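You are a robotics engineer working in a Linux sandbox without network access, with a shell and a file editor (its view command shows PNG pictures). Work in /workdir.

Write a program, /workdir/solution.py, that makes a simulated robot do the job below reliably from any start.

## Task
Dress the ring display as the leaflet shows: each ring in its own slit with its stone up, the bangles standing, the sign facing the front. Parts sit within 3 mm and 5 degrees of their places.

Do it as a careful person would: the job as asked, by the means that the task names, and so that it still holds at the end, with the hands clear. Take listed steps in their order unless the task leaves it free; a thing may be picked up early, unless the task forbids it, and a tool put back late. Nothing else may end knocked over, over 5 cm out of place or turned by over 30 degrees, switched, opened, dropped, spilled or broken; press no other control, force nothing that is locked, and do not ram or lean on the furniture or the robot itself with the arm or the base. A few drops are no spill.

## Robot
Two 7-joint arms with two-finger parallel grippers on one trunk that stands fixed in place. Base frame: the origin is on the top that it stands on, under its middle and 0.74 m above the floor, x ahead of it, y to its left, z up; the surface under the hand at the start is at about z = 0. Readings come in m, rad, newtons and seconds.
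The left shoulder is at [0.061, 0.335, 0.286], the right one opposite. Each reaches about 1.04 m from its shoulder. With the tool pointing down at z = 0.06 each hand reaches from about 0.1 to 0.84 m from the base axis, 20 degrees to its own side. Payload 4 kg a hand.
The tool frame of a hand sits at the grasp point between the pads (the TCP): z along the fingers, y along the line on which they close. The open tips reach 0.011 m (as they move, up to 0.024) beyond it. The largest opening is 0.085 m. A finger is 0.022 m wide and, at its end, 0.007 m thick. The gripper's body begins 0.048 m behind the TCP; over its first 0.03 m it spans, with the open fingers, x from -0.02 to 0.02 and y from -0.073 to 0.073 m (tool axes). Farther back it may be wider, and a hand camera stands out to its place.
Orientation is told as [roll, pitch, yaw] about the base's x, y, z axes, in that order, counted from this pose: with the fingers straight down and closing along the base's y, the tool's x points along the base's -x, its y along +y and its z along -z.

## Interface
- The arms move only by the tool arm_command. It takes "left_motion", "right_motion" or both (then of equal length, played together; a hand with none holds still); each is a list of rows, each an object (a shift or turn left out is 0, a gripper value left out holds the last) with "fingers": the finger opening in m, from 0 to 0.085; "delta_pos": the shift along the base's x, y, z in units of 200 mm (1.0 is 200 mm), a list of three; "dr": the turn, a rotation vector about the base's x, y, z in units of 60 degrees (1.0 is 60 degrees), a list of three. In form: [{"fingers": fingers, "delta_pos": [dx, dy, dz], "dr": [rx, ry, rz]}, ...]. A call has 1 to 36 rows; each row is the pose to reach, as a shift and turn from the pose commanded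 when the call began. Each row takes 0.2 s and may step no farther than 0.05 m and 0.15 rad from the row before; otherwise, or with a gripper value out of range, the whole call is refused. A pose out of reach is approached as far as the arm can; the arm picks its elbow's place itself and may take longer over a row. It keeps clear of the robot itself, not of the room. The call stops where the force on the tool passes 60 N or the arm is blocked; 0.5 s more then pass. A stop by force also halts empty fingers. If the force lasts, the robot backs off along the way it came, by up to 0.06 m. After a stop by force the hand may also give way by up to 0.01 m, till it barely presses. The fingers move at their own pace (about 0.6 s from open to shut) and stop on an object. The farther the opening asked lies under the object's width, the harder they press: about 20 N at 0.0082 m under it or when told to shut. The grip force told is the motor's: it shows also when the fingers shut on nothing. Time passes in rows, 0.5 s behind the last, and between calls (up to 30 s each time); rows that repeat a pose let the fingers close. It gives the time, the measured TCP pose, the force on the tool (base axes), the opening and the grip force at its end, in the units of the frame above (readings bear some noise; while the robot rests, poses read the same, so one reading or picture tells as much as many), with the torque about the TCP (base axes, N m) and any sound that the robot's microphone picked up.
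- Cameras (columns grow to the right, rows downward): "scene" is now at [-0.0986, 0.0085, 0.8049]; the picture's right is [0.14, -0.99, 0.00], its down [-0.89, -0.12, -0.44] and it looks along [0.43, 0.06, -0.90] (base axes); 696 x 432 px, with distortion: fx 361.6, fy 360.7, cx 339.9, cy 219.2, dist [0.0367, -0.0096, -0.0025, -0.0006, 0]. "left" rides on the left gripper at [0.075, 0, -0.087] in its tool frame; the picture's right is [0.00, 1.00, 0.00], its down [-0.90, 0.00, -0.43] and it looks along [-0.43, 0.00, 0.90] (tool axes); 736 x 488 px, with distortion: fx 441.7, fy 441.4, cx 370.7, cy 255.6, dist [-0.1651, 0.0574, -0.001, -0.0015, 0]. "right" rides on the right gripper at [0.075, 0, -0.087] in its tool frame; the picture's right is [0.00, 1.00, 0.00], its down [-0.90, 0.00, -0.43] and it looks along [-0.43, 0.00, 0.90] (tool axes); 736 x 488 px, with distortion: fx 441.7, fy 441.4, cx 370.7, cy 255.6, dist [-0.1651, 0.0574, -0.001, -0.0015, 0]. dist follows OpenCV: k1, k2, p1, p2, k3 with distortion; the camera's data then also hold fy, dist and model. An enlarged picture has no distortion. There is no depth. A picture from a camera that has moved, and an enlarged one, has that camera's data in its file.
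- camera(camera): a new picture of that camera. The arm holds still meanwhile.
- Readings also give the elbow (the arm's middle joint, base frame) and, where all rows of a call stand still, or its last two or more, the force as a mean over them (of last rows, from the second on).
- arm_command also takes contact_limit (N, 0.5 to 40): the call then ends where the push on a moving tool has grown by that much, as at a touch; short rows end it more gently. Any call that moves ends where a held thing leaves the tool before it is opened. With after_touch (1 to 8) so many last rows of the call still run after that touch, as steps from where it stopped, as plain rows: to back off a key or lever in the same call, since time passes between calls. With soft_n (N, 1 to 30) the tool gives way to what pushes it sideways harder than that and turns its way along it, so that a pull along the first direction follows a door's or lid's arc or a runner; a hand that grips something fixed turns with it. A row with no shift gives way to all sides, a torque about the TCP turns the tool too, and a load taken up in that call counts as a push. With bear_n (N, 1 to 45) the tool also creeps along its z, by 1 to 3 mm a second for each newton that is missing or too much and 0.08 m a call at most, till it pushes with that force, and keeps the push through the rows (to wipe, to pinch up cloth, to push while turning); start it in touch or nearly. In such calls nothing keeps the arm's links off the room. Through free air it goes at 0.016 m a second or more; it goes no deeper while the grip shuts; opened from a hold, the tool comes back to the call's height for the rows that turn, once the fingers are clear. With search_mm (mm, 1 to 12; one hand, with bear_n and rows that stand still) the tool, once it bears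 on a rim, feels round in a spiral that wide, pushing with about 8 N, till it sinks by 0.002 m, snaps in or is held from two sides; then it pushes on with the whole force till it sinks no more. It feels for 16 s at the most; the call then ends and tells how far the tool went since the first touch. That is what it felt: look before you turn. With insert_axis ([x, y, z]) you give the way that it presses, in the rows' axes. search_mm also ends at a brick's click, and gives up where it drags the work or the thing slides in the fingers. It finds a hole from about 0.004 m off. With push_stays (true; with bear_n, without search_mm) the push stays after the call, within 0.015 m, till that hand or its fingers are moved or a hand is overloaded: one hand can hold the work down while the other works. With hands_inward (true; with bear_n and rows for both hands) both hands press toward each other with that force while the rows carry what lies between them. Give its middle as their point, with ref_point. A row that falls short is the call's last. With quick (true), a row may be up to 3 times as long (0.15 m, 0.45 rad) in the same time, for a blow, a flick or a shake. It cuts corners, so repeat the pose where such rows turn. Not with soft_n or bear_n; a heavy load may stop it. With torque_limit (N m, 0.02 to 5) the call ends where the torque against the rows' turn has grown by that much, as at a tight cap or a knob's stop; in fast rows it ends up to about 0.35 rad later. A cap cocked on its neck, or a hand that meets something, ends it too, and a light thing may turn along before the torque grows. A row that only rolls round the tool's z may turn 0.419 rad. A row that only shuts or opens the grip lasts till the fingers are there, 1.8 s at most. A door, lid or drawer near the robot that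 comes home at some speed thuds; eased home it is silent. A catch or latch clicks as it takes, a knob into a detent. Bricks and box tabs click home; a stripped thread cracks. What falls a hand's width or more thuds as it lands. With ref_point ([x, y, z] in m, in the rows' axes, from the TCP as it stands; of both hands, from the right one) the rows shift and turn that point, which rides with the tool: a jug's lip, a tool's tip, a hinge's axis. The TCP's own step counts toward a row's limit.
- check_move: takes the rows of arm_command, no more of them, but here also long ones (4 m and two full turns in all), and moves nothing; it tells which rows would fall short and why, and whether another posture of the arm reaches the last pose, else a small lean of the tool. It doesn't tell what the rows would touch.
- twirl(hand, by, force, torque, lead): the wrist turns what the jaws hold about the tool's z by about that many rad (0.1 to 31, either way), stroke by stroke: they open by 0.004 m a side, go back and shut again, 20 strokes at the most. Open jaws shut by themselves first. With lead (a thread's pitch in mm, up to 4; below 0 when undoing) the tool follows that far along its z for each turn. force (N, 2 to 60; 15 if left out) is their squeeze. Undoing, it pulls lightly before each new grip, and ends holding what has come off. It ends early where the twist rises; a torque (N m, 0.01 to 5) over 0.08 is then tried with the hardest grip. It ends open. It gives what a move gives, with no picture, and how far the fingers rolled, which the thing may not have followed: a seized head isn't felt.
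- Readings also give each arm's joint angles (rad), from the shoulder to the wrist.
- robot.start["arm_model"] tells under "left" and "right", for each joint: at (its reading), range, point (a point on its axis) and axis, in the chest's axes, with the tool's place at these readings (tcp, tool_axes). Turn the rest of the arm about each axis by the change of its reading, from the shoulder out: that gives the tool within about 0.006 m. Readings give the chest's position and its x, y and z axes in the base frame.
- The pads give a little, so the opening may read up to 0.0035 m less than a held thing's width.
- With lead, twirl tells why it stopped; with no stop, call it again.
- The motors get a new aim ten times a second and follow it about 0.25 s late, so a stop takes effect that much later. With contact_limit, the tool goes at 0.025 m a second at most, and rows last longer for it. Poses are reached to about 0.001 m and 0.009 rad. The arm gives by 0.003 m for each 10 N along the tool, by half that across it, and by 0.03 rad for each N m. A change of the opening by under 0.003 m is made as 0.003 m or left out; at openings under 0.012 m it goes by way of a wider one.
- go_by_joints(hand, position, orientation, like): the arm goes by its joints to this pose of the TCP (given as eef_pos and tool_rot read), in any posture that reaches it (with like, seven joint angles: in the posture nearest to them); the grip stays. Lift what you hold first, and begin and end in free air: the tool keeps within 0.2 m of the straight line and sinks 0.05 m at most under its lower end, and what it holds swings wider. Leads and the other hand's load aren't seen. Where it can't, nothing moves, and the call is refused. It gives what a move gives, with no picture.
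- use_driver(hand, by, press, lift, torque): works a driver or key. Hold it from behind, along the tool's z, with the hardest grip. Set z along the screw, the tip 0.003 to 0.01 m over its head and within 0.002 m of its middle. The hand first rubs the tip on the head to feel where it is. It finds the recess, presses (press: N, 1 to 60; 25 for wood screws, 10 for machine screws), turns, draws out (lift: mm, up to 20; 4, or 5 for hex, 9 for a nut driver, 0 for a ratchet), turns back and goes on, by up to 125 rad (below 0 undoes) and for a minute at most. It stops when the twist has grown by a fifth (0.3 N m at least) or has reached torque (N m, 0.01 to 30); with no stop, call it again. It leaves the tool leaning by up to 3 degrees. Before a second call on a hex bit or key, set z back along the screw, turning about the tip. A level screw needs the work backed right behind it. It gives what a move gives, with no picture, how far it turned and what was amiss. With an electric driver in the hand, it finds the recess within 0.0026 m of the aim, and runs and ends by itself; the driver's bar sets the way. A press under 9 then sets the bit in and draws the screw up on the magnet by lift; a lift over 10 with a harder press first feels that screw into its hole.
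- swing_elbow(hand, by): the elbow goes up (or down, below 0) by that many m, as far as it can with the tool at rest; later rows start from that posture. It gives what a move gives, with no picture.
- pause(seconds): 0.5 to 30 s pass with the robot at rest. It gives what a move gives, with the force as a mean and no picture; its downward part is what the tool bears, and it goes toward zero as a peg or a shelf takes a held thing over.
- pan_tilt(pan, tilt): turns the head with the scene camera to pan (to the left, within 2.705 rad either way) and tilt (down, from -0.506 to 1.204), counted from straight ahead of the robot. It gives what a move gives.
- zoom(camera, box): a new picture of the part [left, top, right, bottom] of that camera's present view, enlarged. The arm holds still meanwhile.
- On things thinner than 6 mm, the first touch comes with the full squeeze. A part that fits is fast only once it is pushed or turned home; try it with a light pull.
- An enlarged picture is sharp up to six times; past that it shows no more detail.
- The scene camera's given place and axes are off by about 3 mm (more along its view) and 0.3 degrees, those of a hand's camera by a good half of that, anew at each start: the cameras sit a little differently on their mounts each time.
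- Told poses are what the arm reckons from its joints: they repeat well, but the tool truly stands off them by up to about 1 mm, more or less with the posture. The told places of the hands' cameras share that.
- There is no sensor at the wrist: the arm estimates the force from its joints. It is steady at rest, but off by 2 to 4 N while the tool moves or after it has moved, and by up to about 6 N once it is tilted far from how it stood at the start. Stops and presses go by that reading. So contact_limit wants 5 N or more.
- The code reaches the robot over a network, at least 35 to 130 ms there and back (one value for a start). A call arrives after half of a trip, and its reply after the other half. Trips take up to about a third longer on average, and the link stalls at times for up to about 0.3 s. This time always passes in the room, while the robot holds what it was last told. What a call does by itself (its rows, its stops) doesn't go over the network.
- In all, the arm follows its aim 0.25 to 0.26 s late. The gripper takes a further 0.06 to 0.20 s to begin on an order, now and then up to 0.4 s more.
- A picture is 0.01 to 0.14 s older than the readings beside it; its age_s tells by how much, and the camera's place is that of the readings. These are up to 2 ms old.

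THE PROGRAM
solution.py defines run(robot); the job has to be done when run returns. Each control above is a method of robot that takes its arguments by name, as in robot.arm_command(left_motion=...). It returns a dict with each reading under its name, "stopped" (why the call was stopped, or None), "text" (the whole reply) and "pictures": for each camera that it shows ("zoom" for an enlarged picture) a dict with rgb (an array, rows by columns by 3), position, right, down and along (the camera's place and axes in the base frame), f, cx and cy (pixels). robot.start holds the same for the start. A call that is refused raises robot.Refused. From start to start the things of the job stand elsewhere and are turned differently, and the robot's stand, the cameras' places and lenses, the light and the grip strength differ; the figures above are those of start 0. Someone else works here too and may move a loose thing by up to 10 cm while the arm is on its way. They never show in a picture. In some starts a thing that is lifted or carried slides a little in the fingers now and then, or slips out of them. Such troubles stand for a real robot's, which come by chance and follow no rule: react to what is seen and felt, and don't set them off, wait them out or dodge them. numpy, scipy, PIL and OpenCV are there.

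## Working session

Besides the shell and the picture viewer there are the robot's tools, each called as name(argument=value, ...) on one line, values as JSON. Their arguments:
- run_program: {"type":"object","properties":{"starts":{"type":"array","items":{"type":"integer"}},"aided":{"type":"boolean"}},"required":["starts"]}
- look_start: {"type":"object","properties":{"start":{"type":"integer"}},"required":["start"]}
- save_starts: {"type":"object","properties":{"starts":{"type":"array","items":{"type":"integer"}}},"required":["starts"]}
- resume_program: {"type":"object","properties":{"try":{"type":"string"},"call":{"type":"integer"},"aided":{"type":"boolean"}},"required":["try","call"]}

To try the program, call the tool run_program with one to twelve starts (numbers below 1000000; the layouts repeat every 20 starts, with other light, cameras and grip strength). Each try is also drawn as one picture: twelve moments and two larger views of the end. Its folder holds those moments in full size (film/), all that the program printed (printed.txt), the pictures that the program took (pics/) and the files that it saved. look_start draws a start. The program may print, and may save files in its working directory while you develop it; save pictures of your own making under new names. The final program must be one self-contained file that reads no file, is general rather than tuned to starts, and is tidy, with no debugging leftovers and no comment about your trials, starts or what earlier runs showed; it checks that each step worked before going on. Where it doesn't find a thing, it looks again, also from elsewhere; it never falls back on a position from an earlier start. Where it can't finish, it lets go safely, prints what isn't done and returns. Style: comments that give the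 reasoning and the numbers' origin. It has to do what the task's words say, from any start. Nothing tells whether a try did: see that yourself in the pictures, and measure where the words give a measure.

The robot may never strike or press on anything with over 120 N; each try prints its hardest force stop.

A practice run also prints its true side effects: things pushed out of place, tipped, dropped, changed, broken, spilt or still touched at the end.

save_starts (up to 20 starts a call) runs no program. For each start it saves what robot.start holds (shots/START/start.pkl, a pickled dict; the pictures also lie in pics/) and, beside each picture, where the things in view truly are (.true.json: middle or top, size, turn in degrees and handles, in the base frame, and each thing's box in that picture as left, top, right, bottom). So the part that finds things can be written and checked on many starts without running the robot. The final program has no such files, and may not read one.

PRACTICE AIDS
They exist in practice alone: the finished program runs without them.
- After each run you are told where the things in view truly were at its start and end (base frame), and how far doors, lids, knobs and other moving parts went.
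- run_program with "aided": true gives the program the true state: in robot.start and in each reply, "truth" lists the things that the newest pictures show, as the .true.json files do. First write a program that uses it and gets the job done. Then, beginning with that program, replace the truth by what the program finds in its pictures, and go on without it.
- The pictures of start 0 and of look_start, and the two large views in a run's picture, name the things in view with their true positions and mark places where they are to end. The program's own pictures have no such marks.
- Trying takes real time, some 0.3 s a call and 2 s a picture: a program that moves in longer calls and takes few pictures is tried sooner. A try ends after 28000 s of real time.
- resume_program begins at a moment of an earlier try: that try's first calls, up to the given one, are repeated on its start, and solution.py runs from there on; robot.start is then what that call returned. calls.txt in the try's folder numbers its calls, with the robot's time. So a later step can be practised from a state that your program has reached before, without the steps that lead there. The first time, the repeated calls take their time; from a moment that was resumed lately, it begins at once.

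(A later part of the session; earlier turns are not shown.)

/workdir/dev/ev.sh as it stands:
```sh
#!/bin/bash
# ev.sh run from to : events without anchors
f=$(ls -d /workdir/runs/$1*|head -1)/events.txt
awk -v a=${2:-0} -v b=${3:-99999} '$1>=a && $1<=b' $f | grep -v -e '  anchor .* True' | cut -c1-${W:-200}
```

run_program(starts=[50,51,52,53,55,56,57,58,59,65,66,67], aided=true)

```text
start 50: the program ran to its end; ended at 669 s after 533 calls; force stops 0; side effects: none; picture: runs/026_start50/film.png
truly, at the start (base frame, m): empty ring frame middle [0.163, 0.175, 0.018], turned -97.0 degrees; slotted ring pad middle [0.396, 0.19, 0.018], turned -14.0 degrees; empty ring frame middle [0.357, 0.369, 0.016], turned 134.0 degrees; slotted ring pad middle [0.235, 0.344, 0.018], turned 164.0 degrees; white pearl cocktail ring middle [0.219, -0.25, 0.03], turned -90.0 degrees; pink cocktail ring middle [0.191, -0.185, 0.029], turned -90.0 degrees; red cocktail ring middle [0.275, -0.25, 0.029], turned -90.0 degrees; orange cocktail ring middle [0.247, -0.185, 0.029], turned -90.0 degrees; blue cocktail ring middle [0.191, -0.25, 0.029], turned -90.0 degrees; green cocktail ring middle [0.275, -0.185, 0.029], turned -90.0 degrees; purple cocktail ring middle [0.247, -0.25, 0.029], turned -90.0 degrees; black cocktail ring middle [0.219, -0.185, 0.029], turned -90.0 degrees; slotted bangle block middle [0.364, -0.294, 0.022], turned 1.0 degrees; round gold display bangle middle [0.369, -0.205, 0.045], turned -90.0 degrees; round silver display bangle middle [0.331, -0.205, 0.045], turned -90.0 degrees; new season sign middle [0.385, 0.04, 0.047], turned -90.0 degrees
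truly, at the end (base frame, m): empty ring frame middle [0.254, 0.083, 0.03], turned 90.0 degrees; slotted ring pad middle [0.255, 0.015, 0.033], turned -90.0 degrees; empty ring frame middle [0.255, 0.016, 0.03], turned 90.0 degrees; slotted ring pad middle [0.255, 0.083, 0.033], turned 90.0 degrees; pink cocktail ring middle [0.266, 0.083, 0.046], turned 90.0 degrees; red cocktail ring middle [0.244, 0.083, 0.046], turned 90.0 degrees; orange cocktail ring middle [0.223, 0.083, 0.046], turned -90.0 degrees; blue cocktail ring middle [0.287, 0.015, 0.046], turned 89.0 degrees; green cocktail ring middle [0.266, 0.015, 0.046], turned 89.0 degrees; purple cocktail ring middle [0.245, 0.015, 0.046], turned 90.0 degrees; black cocktail ring middle [0.224, 0.015, 0.046], turned -91.0 degrees; slotted bangle block middle [0.255, -0.069, 0.033], turned 90.0 degrees; round gold display bangle middle [0.239, -0.069, 0.064], turned -90.0 degrees; round silver display bangle middle [0.271, -0.068, 0.064], turned -90.0 degrees; new season sign middle [0.32, -0.068, 0.064], turned -89.0 degrees
The display is dressed.

start 51: the program ran to its end; ended at 691 s after 515 calls; force stops 0; side effects: none; picture: runs/026_start51/film.png
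truly, at the start (base frame, m): empty ring frame middle [0.176, 0.242, 0.019], turned 145.0 degrees; slotted ring pad middle [0.414, 0.228, 0.017], turned -24.0 degrees; empty ring frame middle [0.43, 0.369, 0.016], turned 64.0 degrees; slotted ring pad middle [0.27, 0.414, 0.016], turned -21.0 degrees; white pearl cocktail ring middle [0.219, -0.2, 0.03], turned -90.0 degrees; pink cocktail ring middle [0.191, -0.135, 0.029], turned -90.0 degrees; red cocktail ring middle [0.275, -0.2, 0.029], turned -90.0 degrees; orange cocktail ring middle [0.247, -0.135, 0.029], turned -90.0 degrees; blue cocktail ring middle [0.191, -0.2, 0.029], turned -90.0 degrees; green cocktail ring middle [0.275, -0.135, 0.029], turned -90.0 degrees; purple cocktail ring middle [0.247, -0.2, 0.029], turned -90.0 degrees; black cocktail ring middle [0.219, -0.135, 0.029], turned -90.0 degrees; slotted bangle block middle [0.42, -0.237, 0.02], turned 77.0 degrees; round gold display bangle middle [0.369, -0.155, 0.045], turned -90.0 degrees; round silver display bangle middle [0.331, -0.155, 0.045], turned -90.0 degrees; new season sign middle [0.385, 0.09, 0.047], turned -90.0 degrees
truly, at the end (base frame, m): empty ring frame middle [0.255, 0.133, 0.03], turned 90.0 degrees; slotted ring pad middle [0.255, 0.133, 0.033], turned 90.0 degrees; empty ring frame middle [0.254, 0.066, 0.03], turned 91.0 degrees; slotted ring pad middle [0.254, 0.065, 0.033], turned -89.0 degrees; white pearl cocktail ring middle [0.287, 0.133, 0.047], turned 90.0 degrees; pink cocktail ring middle [0.265, 0.133, 0.046], turned 90.0 degrees; red cocktail ring middle [0.244, 0.133, 0.046], turned 91.0 degrees; orange cocktail ring middle [0.223, 0.133, 0.046], turned -90.0 degrees; blue cocktail ring middle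 [0.286, 0.066, 0.046], turned 91.0 degrees; green cocktail ring middle [0.265, 0.066, 0.046], turned 91.0 degrees; purple cocktail ring middle [0.244, 0.065, 0.046], turned 91.0 degrees; black cocktail ring middle [0.222, 0.065, 0.046], turned -89.0 degrees; slotted bangle block middle [0.254, -0.018, 0.033], turned 90.0 degrees; round gold display bangle middle [0.238, -0.018, 0.064], turned -90.0 degrees; round silver display bangle middle [0.27, -0.018, 0.064], turned -90.0 degrees; new season sign middle [0.32, -0.018, 0.064], turned -90.0 degrees
The display is dressed.

start 52: the program ran to its end; ended at 708 s after 550 calls; force stops 0; side effects: none; picture: runs/026_start52/film.png
truly, at the start (base frame, m): empty ring frame middle [0.23, 0.14, 0.019], turned -90.0 degrees; slotted ring pad middle [0.425, 0.125, 0.014], turned -8.0 degrees; empty ring frame middle [0.22, 0.289, 0.019], turned 137.0 degrees; slotted ring pad middle [0.402, 0.244, 0.018], turned 99.0 degrees; white pearl cocktail ring middle [0.219, -0.3, 0.03], turned -90.0 degrees; pink cocktail ring middle [0.191, -0.235, 0.029], turned -90.0 degrees; orange cocktail ring middle [0.247, -0.235, 0.029], turned -90.0 degrees; blue cocktail ring middle [0.191, -0.3, 0.029], turned -90.0 degrees; purple cocktail ring middle [0.247, -0.3, 0.029], turned -90.0 degrees; black cocktail ring middle [0.219, -0.235, 0.029], turned -90.0 degrees; slotted bangle block middle [0.412, -0.386, 0.021], turned 94.0 degrees; round gold display bangle middle [0.369, -0.255, 0.045], turned -90.0 degrees; round silver display bangle middle [0.331, -0.255, 0.045], turned -90.0 degrees; new season sign middle [0.385, -0.01, 0.047], turned -90.0 degrees; ring display leaflet middle [0.573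, -0.043, 0.133], turned -87.0 degrees; pink polishing cloth middle [0.341, -0.534, 0.039], its own corners [[0.388, -0.457, 0.016], [0.348, -0.52, 0.005], [0.377, -0.636, 0.063], [0.296, -0.491, 0.041]], 23% lying open
truly, at the end (base frame, m): empty ring frame middle [0.254, 0.033, 0.03], turned -90.0 degrees; slotted ring pad middle [0.254, 0.033, 0.033], turned -90.0 degrees; empty ring frame middle [0.255, -0.034, 0.03], turned 90.0 degrees; slotted ring pad middle [0.255, -0.034, 0.033], turned 90.0 degrees; white pearl cocktail ring middle [0.286, 0.033, 0.047], turned 89.0 degrees; pink cocktail ring middle [0.265, 0.033, 0.046], turned 91.0 degrees; red cocktail ring middle [0.244, 0.032, 0.046], turned -90.0 degrees; orange cocktail ring middle [0.222, 0.032, 0.046], turned -90.0 degrees; blue cocktail ring middle [0.286, -0.034, 0.046], turned 90.0 degrees; green cocktail ring middle [0.265, -0.034, 0.046], turned 88.0 degrees; purple cocktail ring middle [0.245, -0.034, 0.046], turned 90.0 degrees; black cocktail ring middle [0.223, -0.034, 0.046], turned -90.0 degrees; slotted bangle block middle [0.255, -0.118, 0.033], turned 90.0 degrees; round gold display bangle middle [0.238, -0.118, 0.064], turned -90.0 degrees; round silver display bangle middle [0.271, -0.118, 0.064], turned -90.0 degrees; new season sign middle [0.321, -0.118, 0.064], turned -90.0 degrees
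The display is dressed.

start 53: the program ran to its end; ended at 645 s after 511 calls; force stops 0; side effects: none; picture: runs/026_start53/film.png
truly, at the start (base frame, m): empty ring frame middle [0.178, 0.174, 0.019], turned -94.0 degrees; slotted ring pad middle [0.411, 0.153, 0.018], turned -145.0 degrees; empty ring frame middle [0.294, 0.235, 0.019], turned 174.0 degrees; slotted ring pad middle [0.257, 0.348, 0.018], turned -113.0 degrees; white pearl cocktail ring middle [0.219, -0.25, 0.03], turned -90.0 degrees; pink cocktail ring middle [0.191, -0.185, 0.029], turned -90.0 degrees; red cocktail ring middle [0.275, -0.25, 0.029], turned -90.0 degrees; orange cocktail ring middle [0.247, -0.185, 0.029], turned -90.0 degrees; blue cocktail ring middle [0.191, -0.25, 0.029], turned -90.0 degrees; green cocktail ring middle [0.275, -0.185, 0.029], turned -90.0 degrees; purple cocktail ring middle [0.247, -0.25, 0.029], turned -90.0 degrees; black cocktail ring middle [0.219, -0.185, 0.029], turned -90.0 degrees; slotted bangle block middle [0.391, -0.319, 0.022], turned -85.0 degrees; round gold display bangle middle [0.369, -0.205, 0.045], turned -90.0 degrees; round silver display bangle middle [0.331, -0.205, 0.045], turned -90.0 degrees; new season sign middle [0.385, 0.04, 0.047], turned -90.0 degrees
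truly, at the end (base frame, m): empty ring frame middle [0.255, 0.016, 0.03], turned -90.0 degrees; slotted ring pad middle [0.255, 0.017, 0.033], turned 90.0 degrees; empty ring frame middle [0.254, 0.083, 0.03], turned 90.0 degrees; slotted ring pad middle [0.254, 0.083, 0.033], turned 90.0 degrees; white pearl cocktail ring middle [0.286, 0.082, 0.047], turned 90.0 degrees; pink cocktail ring middle [0.265, 0.082, 0.046], turned 90.0 degrees; red cocktail ring middle [0.244, 0.082, 0.046], turned 90.0 degrees; orange cocktail ring middle [0.222, 0.082, 0.046], turned -90.0 degrees; blue cocktail ring middle [0.287, 0.016, 0.046], turned 89.0 degrees; green cocktail ring middle [0.266, 0.016, 0.046], turned 90.0 degrees; purple cocktail ring middle [0.245, 0.017, 0.046], turned 90.0 degrees; black cocktail ring middle [0.223, 0.017, 0.046], turned -90.0 degrees; slotted bangle block middle [0.255, -0.068, 0.033], turned -90.0 degrees; round gold display bangle middle [0.239, -0.068, 0.064], turned -90.0 degrees; round silver display bangle middle [0.271, -0.068, 0.064], turned -90.0 degrees; new season sign middle [0.32, -0.068, 0.064], turned -89.0 degrees
The display is dressed.

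start 55: the program ran to its end; ended at 692 s after 564 calls; force stops 0; side effects: none; picture: runs/026_start55/film.png
truly, at the start (base frame, m): empty ring frame middle [0.193, 0.168, 0.019], turned 99.0 degrees; slotted ring pad middle [0.427, 0.184, 0.014], turned 167.0 degrees; empty ring frame middle [0.253, 0.366, 0.016], turned -155.0 degrees; slotted ring pad middle [0.402, 0.338, 0.018], turned 160.0 degrees; white pearl cocktail ring middle [0.219, -0.25, 0.03], turned -90.0 degrees; pink cocktail ring middle [0.191, -0.185, 0.029], turned -90.0 degrees; red cocktail ring middle [0.275, -0.25, 0.029], turned -90.0 degrees; orange cocktail ring middle [0.247, -0.185, 0.029], turned -90.0 degrees; blue cocktail ring middle [0.191, -0.25, 0.029], turned -90.0 degrees; green cocktail ring middle [0.275, -0.185, 0.029], turned -90.0 degrees; purple cocktail ring middle [0.247, -0.25, 0.029], turned -90.0 degrees; black cocktail ring middle [0.219, -0.185, 0.029], turned -90.0 degrees; slotted bangle block middle [0.381, -0.303, 0.022], turned 133.0 degrees; round gold display bangle middle [0.369, -0.205, 0.045], turned -90.0 degrees; round silver display bangle middle [0.331, -0.205, 0.045], turned -90.0 degrees; new season sign middle [0.385, 0.04, 0.047], turned -90.0 degrees
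truly, at the end (base frame, m): empty ring frame middle [0.254, 0.083, 0.03], turned 90.0 degrees; slotted ring pad middle [0.254, 0.016, 0.033], turned -90.0 degrees; empty ring frame middle [0.254, 0.016, 0.03], turned 90.0 degrees; slotted ring pad middle [0.254, 0.083, 0.033], turned 90.0 degrees; white pearl cocktail ring middle [0.286, 0.084, 0.047], turned -90.0 degrees; pink cocktail ring middle [0.265, 0.084, 0.046], turned 91.0 degrees; red cocktail ring middle [0.243, 0.084, 0.046], turned 91.0 degrees; orange cocktail ring middle [0.222, 0.083, 0.046], turned -89.0 degrees; blue cocktail ring middle [0.285, 0.016, 0.046], turned -90.0 degrees; green cocktail ring middle [0.264, 0.016, 0.046], turned -90.0 degrees; purple cocktail ring middle [0.243, 0.016, 0.046], turned -90.0 degrees; black cocktail ring middle [0.222, 0.016, 0.046], turned 91.0 degrees; slotted bangle block middle [0.254, -0.069, 0.033], turned 90.0 degrees; round gold display bangle middle [0.238, -0.068, 0.064], turned -90.0 degrees; round silver display bangle middle [0.27, -0.068, 0.064], turned -89.0 degrees; new season sign middle [0.32, -0.068, 0.064], turned -90.0 degrees
The display is dressed.

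start 56: the program ran to its end; ended at 708 s after 572 calls; force stops 0; side effects: none; picture: runs/026_start56/film.png
truly, at the start (base frame, m): empty ring frame middle [0.203, 0.186, 0.019], turned 109.0 degrees; slotted ring pad middle [0.349, 0.179, 0.018], turned 95.0 degrees; empty ring frame middle [0.395, 0.342, 0.019], turned 93.0 degrees; slotted ring pad middle [0.282, 0.308, 0.018], turned 8.0 degrees; white pearl cocktail ring middle [0.219, -0.25, 0.03], turned -90.0 degrees; pink cocktail ring middle [0.191, -0.185, 0.029], turned -90.0 degrees; red cocktail ring middle [0.275, -0.25, 0.029], turned -90.0 degrees; orange cocktail ring middle [0.247, -0.185, 0.029], turned -90.0 degrees; blue cocktail ring middle [0.191, -0.25, 0.029], turned -90.0 degrees; green cocktail ring middle [0.275, -0.185, 0.029], turned -90.0 degrees; purple cocktail ring middle [0.247, -0.25, 0.029], turned -90.0 degrees; black cocktail ring middle [0.219, -0.185, 0.029], turned -90.0 degrees; slotted bangle block middle [0.389, -0.326, 0.022], turned -93.0 degrees; round gold display bangle middle [0.369, -0.205, 0.045], turned -90.0 degrees; round silver display bangle middle [0.331, -0.205, 0.045], turned -90.0 degrees; new season sign middle [0.385, 0.04, 0.047], turned -90.0 degrees
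truly, at the end (base frame, m): empty ring frame middle [0.255, 0.083, 0.03], turned 90.0 degrees; slotted ring pad middle [0.255, 0.082, 0.033], turned 90.0 degrees; empty ring frame middle [0.254, 0.016, 0.03], turned 90.0 degrees; slotted ring pad middle [0.254, 0.016, 0.033], turned -90.0 degrees; white pearl cocktail ring middle [0.287, 0.082, 0.047], turned 91.0 degrees; pink cocktail ring middle [0.266, 0.082, 0.046], turned 91.0 degrees; red cocktail ring middle [0.245, 0.082, 0.046], turned 90.0 degrees; orange cocktail ring middle [0.223, 0.082, 0.046], turned -90.0 degrees; blue cocktail ring middle [0.286, 0.016, 0.046], turned 90.0 degrees; green cocktail ring middle [0.265, 0.016, 0.046], turned 90.0 degrees; purple cocktail ring middle [0.244, 0.016, 0.046], turned 89.0 degrees; black cocktail ring middle [0.222, 0.017, 0.046], turned -91.0 degrees; slotted bangle block middle [0.254, -0.068, 0.033], turned -90.0 degrees; round gold display bangle middle [0.238, -0.067, 0.064], turned -90.0 degrees; round silver display bangle middle [0.27, -0.067, 0.064], turned -90.0 degrees; new season sign middle [0.319, -0.068, 0.064], turned -90.0 degrees
The display is dressed.

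start 57: the program ran to its end; ended at 637 s after 511 calls; force stops 0; side effects: none; picture: runs/026_start57/film.png
truly, at the start (base frame, m): empty ring frame middle [0.181, 0.19, 0.019], turned 179.0 degrees; slotted ring pad middle [0.39, 0.197, 0.018], turned 64.0 degrees; empty ring frame middle [0.277, 0.372, 0.016], turned -177.0 degrees; slotted ring pad middle [0.402, 0.315, 0.018], turned -179.0 degrees; white pearl cocktail ring middle [0.219, -0.25, 0.03], turned -90.0 degrees; pink cocktail ring middle [0.191, -0.185, 0.029], turned -90.0 degrees; red cocktail ring middle [0.275, -0.25, 0.029], turned -90.0 degrees; orange cocktail ring middle [0.247, -0.185, 0.029], turned -90.0 degrees; blue cocktail ring middle [0.191, -0.25, 0.029], turned -90.0 degrees; green cocktail ring middle [0.275, -0.185, 0.029], turned -90.0 degrees; purple cocktail ring middle [0.247, -0.25, 0.029], turned -90.0 degrees; black cocktail ring middle [0.219, -0.185, 0.029], turned -90.0 degrees; slotted bangle block middle [0.371, -0.329, 0.022], turned -8.0 degrees; round gold display bangle middle [0.369, -0.205, 0.045], turned -90.0 degrees; round silver display bangle middle [0.331, -0.205, 0.045], turned -90.0 degrees; new season sign middle [0.385, 0.04, 0.047], turned -90.0 degrees
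truly, at the end (base frame, m): empty ring frame middle [0.254, 0.016, 0.03], turned 90.0 degrees; slotted ring pad middle [0.254, 0.083, 0.033], turned 91.0 degrees; empty ring frame middle [0.254, 0.083, 0.03], turned 91.0 degrees; slotted ring pad middle [0.254, 0.016, 0.033], turned -90.0 degrees; white pearl cocktail ring middle [0.285, 0.084, 0.047], turned 91.0 degrees; pink cocktail ring middle [0.264, 0.083, 0.046], turned 91.0 degrees; red cocktail ring middle [0.243, 0.083, 0.046], turned 92.0 degrees; orange cocktail ring middle [0.222, 0.083, 0.046], turned -89.0 degrees; blue cocktail ring middle [0.285, 0.017, 0.046], turned 90.0 degrees; green cocktail ring middle [0.264, 0.017, 0.046], turned 90.0 degrees; purple cocktail ring middle [0.243, 0.016, 0.046], turned 90.0 degrees; black cocktail ring middle [0.222, 0.017, 0.046], turned -90.0 degrees; slotted bangle block middle [0.254, -0.068, 0.033], turned 90.0 degrees; round gold display bangle middle [0.239, -0.068, 0.064], turned -90.0 degrees; round silver display bangle middle [0.271, -0.068, 0.064], turned -90.0 degrees; new season sign middle [0.32, -0.068, 0.064], turned -90.0 degrees
The display is dressed.

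start 58: the program ran to its end; ended at 1069 s after 838 calls; force stops 0; side effects: none; picture: runs/026_start58/film.png
truly, at the start (base frame, m): empty ring frame middle [0.23, 0.19, 0.019], turned -90.0 degrees; slotted ring pad middle [0.422, -0.079, 0.015], turned -174.0 degrees; empty ring frame middle [0.208, 0.301, 0.019], turned -170.0 degrees; slotted ring pad middle [0.323, 0.318, 0.018], turned 125.0 degrees; white pearl cocktail ring middle [0.219, -0.25, 0.03], turned -90.0 degrees; pink cocktail ring middle [0.191, -0.185, 0.029], turned -90.0 degrees; red cocktail ring middle [0.275, -0.25, 0.029], turned -90.0 degrees; orange cocktail ring middle [0.247, -0.185, 0.029], turned -90.0 degrees; blue cocktail ring middle [0.191, -0.25, 0.029], turned -90.0 degrees; green cocktail ring middle [0.275, -0.185, 0.029], turned -90.0 degrees; purple cocktail ring middle [0.247, -0.25, 0.029], turned -90.0 degrees; black cocktail ring middle [0.219, -0.185, 0.029], turned -90.0 degrees; slotted bangle block middle [0.386, -0.311, 0.022], turned 159.0 degrees; round gold display bangle middle [0.369, -0.205, 0.045], turned -90.0 degrees; round silver display bangle middle [0.331, -0.205, 0.045], turned -90.0 degrees; new season sign middle [0.385, 0.04, 0.047], turned -90.0 degrees
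truly, at the end (base frame, m): empty ring frame middle [0.254, 0.084, 0.03], turned -90.0 degrees; slotted ring pad middle [0.255, 0.016, 0.033], turned 90.0 degrees; empty ring frame middle [0.254, 0.016, 0.03], turned 90.0 degrees; slotted ring pad middle [0.254, 0.084, 0.033], turned 90.0 degrees; white pearl cocktail ring middle [0.286, 0.084, 0.047], turned 90.0 degrees; pink cocktail ring middle [0.265, 0.084, 0.046], turned 91.0 degrees; red cocktail ring middle [0.244, 0.084, 0.046], turned 91.0 degrees; orange cocktail ring middle [0.222, 0.084, 0.046], turned -90.0 degrees; blue cocktail ring middle [0.286, 0.016, 0.046], turned -91.0 degrees; green cocktail ring middle [0.265, 0.016, 0.046], turned -90.0 degrees; purple cocktail ring middle [0.244, 0.016, 0.046], turned -89.0 degrees; black cocktail ring middle [0.223, 0.016, 0.046], turned 90.0 degrees; slotted bangle block middle [0.255, -0.068, 0.033], turned 90.0 degrees; round gold display bangle middle [0.239, -0.068, 0.064], turned -91.0 degrees; round silver display bangle middle [0.271, -0.068, 0.064], turned -91.0 degrees; new season sign middle [0.343, 0.248, 0.047], turned -91.0 degrees
Not done: sign.

start 59: the program ran to its end; ended at 637 s after 526 calls; force stops 0; side effects: none; picture: runs/026_start59/film.png
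truly, at the start (base frame, m): empty ring frame middle [0.23, 0.19, 0.019], turned -90.0 degrees; slotted ring pad middle [0.348, 0.19, 0.018], turned -90.0 degrees; empty ring frame middle [0.197, 0.317, 0.019], turned 32.0 degrees; slotted ring pad middle [0.448, 0.274, 0.014], turned 133.0 degrees; white pearl cocktail ring middle [0.219, -0.25, 0.03], turned -90.0 degrees; pink cocktail ring middle [0.191, -0.185, 0.029], turned -90.0 degrees; red cocktail ring middle [0.275, -0.25, 0.029], turned -90.0 degrees; orange cocktail ring middle [0.247, -0.185, 0.029], turned -90.0 degrees; blue cocktail ring middle [0.191, -0.25, 0.029], turned -90.0 degrees; green cocktail ring middle [0.275, -0.185, 0.029], turned -90.0 degrees; purple cocktail ring middle [0.247, -0.25, 0.029], turned -90.0 degrees; black cocktail ring middle [0.219, -0.185, 0.029], turned -90.0 degrees; slotted bangle block middle [0.368, -0.295, 0.022], turned -87.0 degrees; round gold display bangle middle [0.369, -0.205, 0.045], turned -90.0 degrees; round silver display bangle middle [0.331, -0.205, 0.045], turned -90.0 degrees; new season sign middle [0.385, 0.04, 0.048], turned -90.0 degrees
truly, at the end (base frame, m): empty ring frame middle [0.255, 0.083, 0.03], turned -90.0 degrees; slotted ring pad middle [0.255, 0.016, 0.033], turned -90.0 degrees; empty ring frame middle [0.255, 0.016, 0.03], turned -90.0 degrees; slotted ring pad middle [0.255, 0.083, 0.033], turned 90.0 degrees; pink cocktail ring middle [0.265, 0.083, 0.046], turned 90.0 degrees; red cocktail ring middle [0.244, 0.083, 0.046], turned 91.0 degrees; orange cocktail ring middle [0.223, 0.083, 0.046], turned -90.0 degrees; blue cocktail ring middle [0.287, 0.017, 0.046], turned 90.0 degrees; green cocktail ring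 middle [0.266, 0.017, 0.046], turned 91.0 degrees; purple cocktail ring middle [0.245, 0.016, 0.046], turned 90.0 degrees; black cocktail ring middle [0.224, 0.017, 0.046], turned -90.0 degrees; slotted bangle block middle [0.254, -0.069, 0.033], turned -90.0 degrees; round gold display bangle middle [0.238, -0.068, 0.064], turned -90.0 degrees; round silver display bangle middle [0.27, -0.069, 0.064], turned -90.0 degrees; new season sign middle [0.321, -0.068, 0.064], turned -90.0 degrees
The display is dressed.

start 65: the program ran to its end; ended at 766 s after 584 calls; force stops 0; side effects: none; picture: runs/026_start65/film.png
truly, at the start (base frame, m): empty ring frame middle [0.23, 0.19, 0.019], turned -90.0 degrees; slotted ring pad middle [0.348, 0.19, 0.018], turned -90.0 degrees; empty ring frame middle [0.416, 0.345, 0.017], turned 79.0 degrees; slotted ring pad middle [0.263, 0.27, 0.018], turned -127.0 degrees; white pearl cocktail ring middle [0.219, -0.25, 0.03], turned -90.0 degrees; pink cocktail ring middle [0.191, -0.185, 0.029], turned -90.0 degrees; red cocktail ring middle [0.275, -0.25, 0.029], turned -90.0 degrees; orange cocktail ring middle [0.247, -0.185, 0.029], turned -90.0 degrees; blue cocktail ring middle [0.19, -0.319, 0.013], turned -131.0 degrees; green cocktail ring middle [0.275, -0.185, 0.029], turned -90.0 degrees; purple cocktail ring middle [0.247, -0.25, 0.029], turned -90.0 degrees; black cocktail ring middle [0.219, -0.185, 0.029], turned -90.0 degrees; slotted bangle block middle [0.369, -0.324, 0.022], turned 159.0 degrees; round gold display bangle middle [0.369, -0.205, 0.045], turned -90.0 degrees; round silver display bangle middle [0.331, -0.205, 0.045], turned -90.0 degrees; new season sign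 middle [0.385, 0.04, 0.047], turned -90.0 degrees
truly, at the end (base frame, m): empty ring frame middle [0.254, 0.083, 0.03], turned -90.0 degrees; slotted ring pad middle [0.254, 0.016, 0.033], turned -90.0 degrees; empty ring frame middle [0.254, 0.016, 0.03], turned 90.0 degrees; slotted ring pad middle [0.254, 0.083, 0.033], turned 90.0 degrees; white pearl cocktail ring middle [0.286, 0.082, 0.047], turned 90.0 degrees; pink cocktail ring middle [0.264, 0.083, 0.046], turned 90.0 degrees; red cocktail ring middle [0.243, 0.083, 0.046], turned 90.0 degrees; orange cocktail ring middle [0.222, 0.083, 0.046], turned -90.0 degrees; blue cocktail ring middle [0.286, 0.016, 0.046], turned 89.0 degrees; green cocktail ring middle [0.264, 0.016, 0.046], turned 90.0 degrees; purple cocktail ring middle [0.243, 0.016, 0.046], turned 90.0 degrees; black cocktail ring middle [0.222, 0.016, 0.046], turned -89.0 degrees; slotted bangle block middle [0.255, -0.068, 0.033], turned 90.0 degrees; round gold display bangle middle [0.239, -0.068, 0.064], turned -90.0 degrees; round silver display bangle middle [0.271, -0.068, 0.064], turned -90.0 degrees; new season sign middle [0.32, -0.067, 0.064], turned -90.0 degrees
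The display is dressed.

start 66: the program ran to its end; ended at 673 s after 523 calls; force stops 0; side effects: none; picture: runs/026_start66/film.png
truly, at the start (base frame, m): empty ring frame middle [0.23, 0.19, 0.019], turned -90.0 degrees; slotted ring pad middle [0.386, 0.173, 0.018], turned 80.0 degrees; empty ring frame middle [0.435, 0.31, 0.015], turned -97.0 degrees; slotted ring pad middle [0.289, 0.366, 0.015], turned -109.0 degrees; pink cocktail ring middle [0.191, -0.185, 0.029], turned -90.0 degrees; orange cocktail ring middle [0.247, -0.185, 0.029], turned -90.0 degrees; blue cocktail ring middle [0.191, -0.25, 0.029], turned -90.0 degrees; black cocktail ring middle [0.219, -0.185, 0.029], turned -90.0 degrees; slotted bangle block middle [0.315, -0.315, 0.022], turned -69.0 degrees; round gold display bangle middle [0.369, -0.205, 0.045], turned -90.0 degrees; round silver display bangle middle [0.331, -0.205, 0.045], turned -90.0 degrees; new season sign middle [0.385, 0.04, 0.047], turned -90.0 degrees; ring display leaflet middle [0.541, -0.094, 0.133], turned -85.0 degrees; cloth basket middle [0.423, -0.5, 0.04], turned -90.0 degrees; pink polishing cloth middle [0.341, -0.484, 0.039], its own corners [[0.388, -0.407, 0.016], [0.348, -0.47, 0.005], [0.377, -0.586, 0.063], [0.296, -0.441, 0.041]], 23% lying open; display deck middle [0.268, 0.0, 0.023], turned -90.0 degrees
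truly, at the end (base frame, m): empty ring frame middle [0.255, 0.083, 0.03], turned -90.0 degrees; slotted ring pad middle [0.255, 0.015, 0.033], turned 90.0 degrees; empty ring frame middle [0.255, 0.016, 0.03], turned -90.0 degrees; slotted ring pad middle [0.255, 0.083, 0.033], turned -90.0 degrees; orange cocktail ring middle [0.223, 0.083, 0.046], turned -91.0 degrees; blue cocktail ring middle [0.286, 0.016, 0.046], turned 90.0 degrees; green cocktail ring middle [0.265, 0.015, 0.046], turned 90.0 degrees; purple cocktail ring middle [0.244, 0.016, 0.046], turned 90.0 degrees; black cocktail ring middle [0.223, 0.015, 0.046], turned -89.0 degrees; slotted bangle block middle [0.254, -0.069, 0.033], turned -90.0 degrees; round gold display bangle middle [0.239, -0.068, 0.064], turned -90.0 degrees; round silver display bangle middle [0.271, -0.068, 0.064], turned -90.0 degrees; new season sign middle [0.32, -0.068, 0.064], turned -89.0 degrees
The display is dressed.

start 67: the program ran to its end; ended at 775 s after 623 calls; force stops 0; side effects: none; picture: runs/026_start67/film.png
truly, at the start (base frame, m): empty ring frame middle [0.23, 0.19, 0.019], turned -90.0 degrees; slotted ring pad middle [0.348, 0.19, 0.018], turned -90.0 degrees; empty ring frame middle [0.309, 0.311, 0.019], turned -167.0 degrees; slotted ring pad middle [0.423, 0.286, 0.016], turned 148.0 degrees; pink cocktail ring middle [0.191, -0.185, 0.029], turned -90.0 degrees; red cocktail ring middle [0.275, -0.25, 0.029], turned -90.0 degrees; blue cocktail ring middle [0.191, -0.25, 0.029], turned -90.0 degrees; slotted bangle block middle [0.319, -0.312, 0.022], turned -96.0 degrees; round gold display bangle middle [0.369, -0.205, 0.045], turned -90.0 degrees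; round silver display bangle middle [0.331, -0.205, 0.045], turned -90.0 degrees; new season sign middle [0.385, 0.04, 0.048], turned -90.0 degrees; ring display leaflet middle [0.533, -0.099, 0.133], turned -87.0 degrees; cloth basket middle [0.423, -0.5, 0.04], turned -90.0 degrees; pink polishing cloth middle [0.341, -0.484, 0.039], its own corners [[0.388, -0.407, 0.016], [0.348, -0.47, 0.005], [0.377, -0.586, 0.063], [0.296, -0.441, 0.041]], 23% lying open; display deck middle [0.268, 0.0, 0.023], turned -90.0 degrees; ring display board middle [0.288, 0.0, 0.014], turned -90.0 degrees
truly, at the end (base frame, m): empty ring frame middle [0.255, 0.084, 0.03], turned -90.0 degrees; slotted ring pad middle [0.255, 0.084, 0.033], turned -90.0 degrees; empty ring frame middle [0.255, 0.016, 0.03], turned 90.0 degrees; slotted ring pad middle [0.255, 0.016, 0.033], turned 90.0 degrees; pink cocktail ring middle [0.266, 0.083, 0.046], turned 90.0 degrees; red cocktail ring middle [0.245, 0.084, 0.046], turned 91.0 degrees; orange cocktail ring middle [0.223, 0.084, 0.046], turned -90.0 degrees; blue cocktail ring middle [0.287, 0.016, 0.046], turned 89.0 degrees; green cocktail ring middle [0.266, 0.015, 0.046], turned 90.0 degrees; purple cocktail ring middle [0.244, 0.016, 0.046], turned 90.0 degrees; black cocktail ring middle [0.223, 0.015, 0.046], turned -90.0 degrees; slotted bangle block middle [0.254, -0.068, 0.033], turned -90.0 degrees; round gold display bangle middle [0.238, -0.068, 0.064], turned -90.0 degrees; round silver display bangle middle [0.27, -0.068, 0.064], turned -90.0 degrees; new season sign middle [0.32, -0.068, 0.064], turned -90.0 degrees
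The display is dressed.
```

```bash
cd /workdir; for d in runs/026*; do echo "== $d"; grep -h -E "TROUBLE|CRASH|SET DOWN|  lose" $d/events.txt | cut -c1-90 | awk '{k=$0; sub(/^ *[0-9]+ +[0-9.]+/,"",k); if(k!=p) print; p=k}' | head -24; done
```

```text
== runs/026_start50
 397  521.4 TROUBLE the blue ring has slid in the fingers
== runs/026_start51
 489  665.8 TROUBLE the sign did not go in
== runs/026_start52
 345  465.8 TROUBLE the green ring has slid in the fingers
 406  548.7   lose block q0.65 c0.81 v1.00 / q0.35 c1.56 v1.00
 406  548.7 TROUBLE the block is not where it was
 524  684.4 TROUBLE the sign did not go in
== runs/026_start53
  91  128.0 TROUBLE the frame is not where it was
== runs/026_start55
 255  344.5 TROUBLE the fingers did not shut on the pearl ring as they should
== runs/026_start56
  95  134.6 TROUBLE the frame is not where it was
 276  366.0 TROUBLE the pearl ring has slid in the fingers
== runs/026_start57
 121  168.5 TROUBLE the pad did not go in
== runs/026_start58
 290  392.4 TROUBLE the left arm stopped short: out of reach
 297  402.4 TROUBLE the pearl ring lies otherwise than it seemed to
 322  435.4 TROUBLE the pearl ring has slid in the fingers
 332  446.6 TROUBLE the pearl ring did not go in
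 499  626.1 TROUBLE the block is not where it was
 579  711.8 TROUBLE the sign did not go in
 587  717.8 TROUBLE the right arm stopped short: out of reach
 607  732.1 SET DOWN
 609  734.7 TROUBLE the right arm stopped short: out of reach
 612  740.2   lose sign q0.69 c0.35 v1.00 / q0.70 c0.34 v1.00
 632  766.3   lose sign q0.64 c0.12 v1.00 / q0.18 c0.58 v0.38
 632  766.3 TROUBLE the sign is not where it was
 651  791.0   lose sign q0.62 c0.12 v1.00 / q0.04 c0.55 v0.00
 651  791.0 TROUBLE the sign is not where it was
 670  815.5   lose sign q0.65 c0.12 v1.00 / q0.02 c0.53 v0.00
 670  815.5 TROUBLE the sign is not where it was
 722  905.5   lose sign q0.39 c0.24 v0.05 / q0.39 c0.40 v1.00
 722  905.5 TROUBLE the sign is not where it was
 756  956.3   lose sign q0.35 c0.02 v1.00 / q0.30 c0.35 v0.57
 756  956.3 TROUBLE the sign is not where it was
 790 1006.8   lose sign q0.66 c0.07 v1.00 / q0.14 c0.57 v0.00
 790 1006.8 TROUBLE the sign is not where it was
 825 1056.1 TROUBLE no room for the fingers at the sign
 838 1068.5   lose sign q0.60 c0.73 v1.00 / q0.19 c0.60 v0.00
== runs/026_start59
 500  612.9 TROUBLE the sign did not go in
== runs/026_start65
== runs/026_start66
  95  143.6 TROUBLE the frame is not where it was
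== runs/026_start67
  48   79.9   lose frame q0.32 c1.51 v1.00 / q0.32 c1.48 v1.00
  48   79.9 TROUBLE the frame is not where it was
 286  368.2 TROUBLE the pearl ring has slid in the fingers
 296  379.2 TROUBLE the pearl ring did not go in
 303  383.4 TROUBLE the pearl ring is not to be seen between the fingers
 305  384.8   lose pearl ring q0.02 c0.21 v0.02 / q0.00 c0.00 v0.00
 305  384.8 TROUBLE the pearl ring slipped out of the fingers
 326  414.2 TROUBLE no room or no reach for the hand at the pearl ring
```

```bash
cd /workdir; n=$(grep -m1 "TAKE sign" runs/026_start58/events.txt | awk '{print $1}'); W=210 dev/ev.sh 026_start58 $n | grep -v swing | awk '!s[$0]++' | head -70; ls runs/026_start58; ls runs/026_start58/film
```

```text
 556  687.8   host d (-0.1 0.0 -0.0|-0.0 0.0 -0.2) q0.46 c0.84 s0.13
 556  687.8   see silver bangle (269.0 -70.0 63.1|-0.1 0.5 -0.8) q0.43 c0.73 s0.10 / *q0.42 c0.73 s0.07 m0.90 DONE off (0.4 0.9 -0.2|-0.0 0.5 -0.2) T [271 -68  64] tilt 1
 556  687.8 TAKE sign (383.7 36.8 46.3|0.0 2.9 -0.2) right w3 c0.0 C1 tool (385.9 36.7 90.1|-2.9 0.0 -90.2) -> (318.1 -70.8 106.4|0.0 0.0 -90.2) 
 561  692.3   see sign (384.7 36.9 46.5|0.0 5.2 -0.4) q0.57 c0.54 s0.14 / *q0.54 c0.55 s0.13 m0.72  T [386  40  47] tilt 5
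 565  695.1   see sign (384.7 37.0 46.4|0.0 5.4 -0.2) q0.63 c0.96 s0.31 / *q0.61 c0.98 s0.30 m0.70  T [386  40  47] tilt 5
 567  699.9   grasp gap 2.8 err (-0.0 0.1 -0.2|-0.2 0.1 -0.1)
 569  702.2 PUT sign (385.5 37.2 82.0|0.2 5.2 -0.1) right w3 c0.0 C0 tool (389.5 37.0 125.9|-5.2 0.3 -90.1) -> (318.1 -70.9 106.6|0.0 0.1 -90.2) 
 576  707.0   load d (0.2 1.8 -0.1|1.5 0.3 0.5) *q0.50 c0.36 s0.06 / q0.58 c0.36 s0.09 off (-0.2 1.6 21.6|1.2 0.3 0.6)T [320 -67  76] tilt 0
 578  710.6   touch F [-2.5  2.1  3.1] off (0.3 0.9 10.2|0.4 0.3 0.1)
 579  711.8 TROUBLE the sign did not go in
 579  711.8 PUT sign (317.8 -71.4 84.2|-0.1 0.2 -0.1) right w3 c0.0 C0 tool (317.6 -72.0 128.4|0.1 -1.5 -90.6) -> (317.8 -71.6 106.7|0.3 -1.3 -90.7) 
 586  716.0   load d (0.2 0.3 -0.3|0.2 -0.4 -0.1) *q0.51 c0.35 s0.07 / q0.50 c0.34 s0.06 off (0.6 0.4 21.2|0.1 -0.2 0.1)T [320 -69  76] tilt 2
 587  717.8 TROUBLE the right arm stopped short: out of reach
 587  717.8 PUT sign (319.3 -69.7 80.1|-0.3 -0.4 -0.1) right w3 c0.0 C5 tool (318.7 -70.4 124.5|0.3 -1.8 -90.6) -> (317.8 -71.7 107.0|-0.1 -1.6 -90.6) 
 589  718.6 TROUBLE the right arm stopped short: out of reach
 589  718.6 PUT sign (323.0 -70.8 90.6|0.4 0.1 -0.1) right w3 c0.0 C8 tool (322.8 -72.0 135.0|-0.2 -1.2 -90.6) -> (317.8 -71.7 107.0|-0.1 -1.6 -90.6) 
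 596  722.8   load d (-0.0 -0.4 -0.5|-0.3 0.0 0.1) *q0.49 c0.35 s0.07 / q0.55 c0.35 s0.09 off (-0.9 -0.6 21.5|-0.5 0.2 0.2)T [319 -70  77] tilt 2
 597  724.7 TROUBLE the right arm stopped short: out of reach
 597  724.7 PUT sign (318.2 -70.8 79.9|-0.3 -0.0 -0.6) right w3 c0.0 C13 tool (317.9 -71.3 124.8|-0.1 -1.6 -91.2) -> (317.8 -71.6 107.5|-0.1 -1.3 -90.8) 
 599  725.5 TROUBLE the right arm stopped short: out of reach
 599  725.5 PUT sign (322.0 -70.2 91.4|0.3 0.2 0.0) right w3 c0.0 C14 tool (321.9 -71.2 136.3|-0.3 -1.0 -90.6) -> (381.2 36.2 91.5|-0.1 -1.3 -90.8) REFUGE
 606  730.2   load d (-0.1 1.2 -0.7|-2.3 -0.0 -0.2) *q0.69 c0.35 s0.12 / q0.70 c0.34 s0.14 T [383  38  61] tilt 2
 607  732.1 TROUBLE the right arm stopped short: out of reach
 607  732.1 PUT sign (381.9 36.4 64.5|-0.4 -0.3 -0.2) right w3 c0.0 C16 tool (381.5 32.9 110.0|0.2 0.7 -90.6) -> (317.9 -74.6 108.1|-0.1 1.1 -90.6) 
 607  732.1 SET DOWN
 609  734.7 TROUBLE the right arm stopped short: out of reach
 610  737.1   touch F [ 0.1 -0.6  2.9] 
 610  737.1   release  F [ 0.1 -0.6  2.9]
 612  740.2   lose sign q0.69 c0.35 v1.00 / q0.70 c0.34 v1.00
 626  749.4 SURVEY (266.3 -2.7 24.1|0.0 0.0 -0.2) sign (352.3 251.2 34.2|-49.9 52.5 155.0)
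 626  749.4 TAKE sign (352.3 251.2 34.2|-49.9 52.5 155.0) right w70 c0.0 C18 tool (356.2 253.6 41.7|-0.0 -0.0 -155.1) -> (360.0 -78.0 93.7|4.2 -33.2 82.4) HANDOVER (360.0 -45.8 126.6|29.6 16.2 153.9)
 632  766.3   lose sign q0.64 c0.12 v1.00 / q0.18 c0.58 v0.38
 632  766.3 TROUBLE the sign is not where it was
 645  774.4 SURVEY (266.3 -2.7 24.1|0.0 0.0 -0.2) sign (352.8 251.7 33.4|-50.2 52.3 155.0)
 645  774.4 TAKE sign (352.8 251.7 33.4|-50.2 52.3 155.0) right w70 c0.0 C18 tool (356.8 254.1 40.8|-0.0 -0.0 -154.8) -> (360.0 -78.0 93.7|4.2 -33.2 82.3) HANDOVER (360.0 -45.8 126.6|29.6 16.3 153.7)
 651  791.0   lose sign q0.62 c0.12 v1.00 / q0.04 c0.55 v0.00
 651  791.0 TROUBLE the sign is not where it was
 664  799.1 SURVEY (266.3 -2.7 24.1|0.0 0.0 -0.2) sign (353.5 251.8 32.3|-49.7 52.7 155.2)
 664  799.1 TAKE sign (353.5 251.8 32.3|-49.7 52.7 155.2) right w70 c0.0 C18 tool (357.5 254.2 39.8|-0.0 -0.0 -155.1) -> (360.0 -78.0 93.7|4.2 -33.2 82.5) HANDOVER (360.0 -45.8 126.6|29.7 16.1 154.1)
 670  815.5   lose sign q0.65 c0.12 v1.00 / q0.02 c0.53 v0.00
 670  815.5 TROUBLE the sign is not where it was
 683  823.5 SURVEY (266.3 -2.7 24.1|0.0 0.0 -0.2) sign None
 689  838.4 SEARCHED 354 252 lost ['sign']
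 694  846.7 SEARCHED 400 270 lost ['sign']
 703  866.0 SEARCHED 220 270 lost ['sign']
 708  876.3 SEARCHED 400 90 lost ['sign']
 717  894.8   anchor left False q0.60 c0.04 s0.02 bias [-0.8 -2.7 -0.3]
 717  894.8 SEARCHED 400 450 lost []
 717  894.8 TAKE sign (378.2 313.1 10.6|145.2 -82.5 126.6) left w70 c0.0 C18 tool (378.3 308.1 25.5|-0.0 0.0 91.8) -> (361.0 14.3 96.2|13.0 -47.1 -107.5) HANDOVER (352.2 -33.4 120.1|-48.4 -2.2 178.1)
 722  905.5   anchor left False q0.37 c0.02 s0.01 bias [-0.8 -2.7 -0.3]
 722  905.5   lose sign q0.39 c0.24 v0.05 / q0.39 c0.40 v1.00
 722  905.5 TROUBLE the sign is not where it was
 735  913.5 SURVEY (266.3 -2.7 24.1|0.0 0.0 -0.2) sign None
 741  928.6 SEARCHED 378 313 lost ['sign']
 746  936.8 SEARCHED 400 270 lost ['sign']
 751  945.8   anchor left False q0.57 c0.04 s0.02 bias [-0.4 -2.8 -0.4]
 751  945.8 SEARCHED 400 450 lost []
 751  945.8 TAKE sign (379.9 314.1 13.8|142.0 -79.3 130.4) left w70 c0.0 C18 tool (380.0 309.1 25.5|-0.0 0.0 92.3) -> (361.0 82.1 93.9|13.4 -48.4 -107.6) HANDOVER (352.2 36.1 119.5|-49.7 -3.6 176.9)
 756  956.3   anchor left False q0.35 c0.02 s0.01 bias [-0.4 -2.8 -0.4]
 756  956.3   lose sign q0.35 c0.02 v1.00 / q0.30 c0.35 v0.57
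 756  956.3 TROUBLE the sign is not where it was
 769  964.2 SURVEY (266.3 -2.7 24.1|0.0 0.0 -0.2) sign None
 775  979.1 SEARCHED 380 314 lost ['sign']
 780  987.3 SEARCHED 400 270 lost []
 780  987.3 TAKE sign (326.9 240.7 29.6|31.9 63.2 -37.8) right w70 c0.0 C18 tool (325.5 245.1 37.1|0.0 -0.0 -69.7) -> (360.0 -78.0 93.6|-2.0 -33.7 93.6) HANDOVER (360.0 -45.6 126.5|32.9 -8.2 -167.5)
 790 1006.8   anchor right False q0.66 c0.07 s0.02 bias [-1.4 -3.6  0.5]
 790 1006.8   lose sign q0.66 c0.07 v1.00 / q0.14 c0.57 v0.00
 790 1006.8 TROUBLE the sign is not where it was
 805 1019.2 SURVEY (266.3 -2.7 24.1|0.0 0.0 -0.2) sign None
 811 1031.8 SEARCHED 327 241 lost ['sign']
calls.txt
events.txt
film
film.png
log.pkls
pics
printed.txt
solution.py
states.pkl
00_0s.png
01_59s.png
02_94s.png
03_149s.png
04_230s.png
05_318s.png
06_490s.png
07_637s.png
08_749s.png
09_873s.png
10_964s.png
11_1069s.png
```

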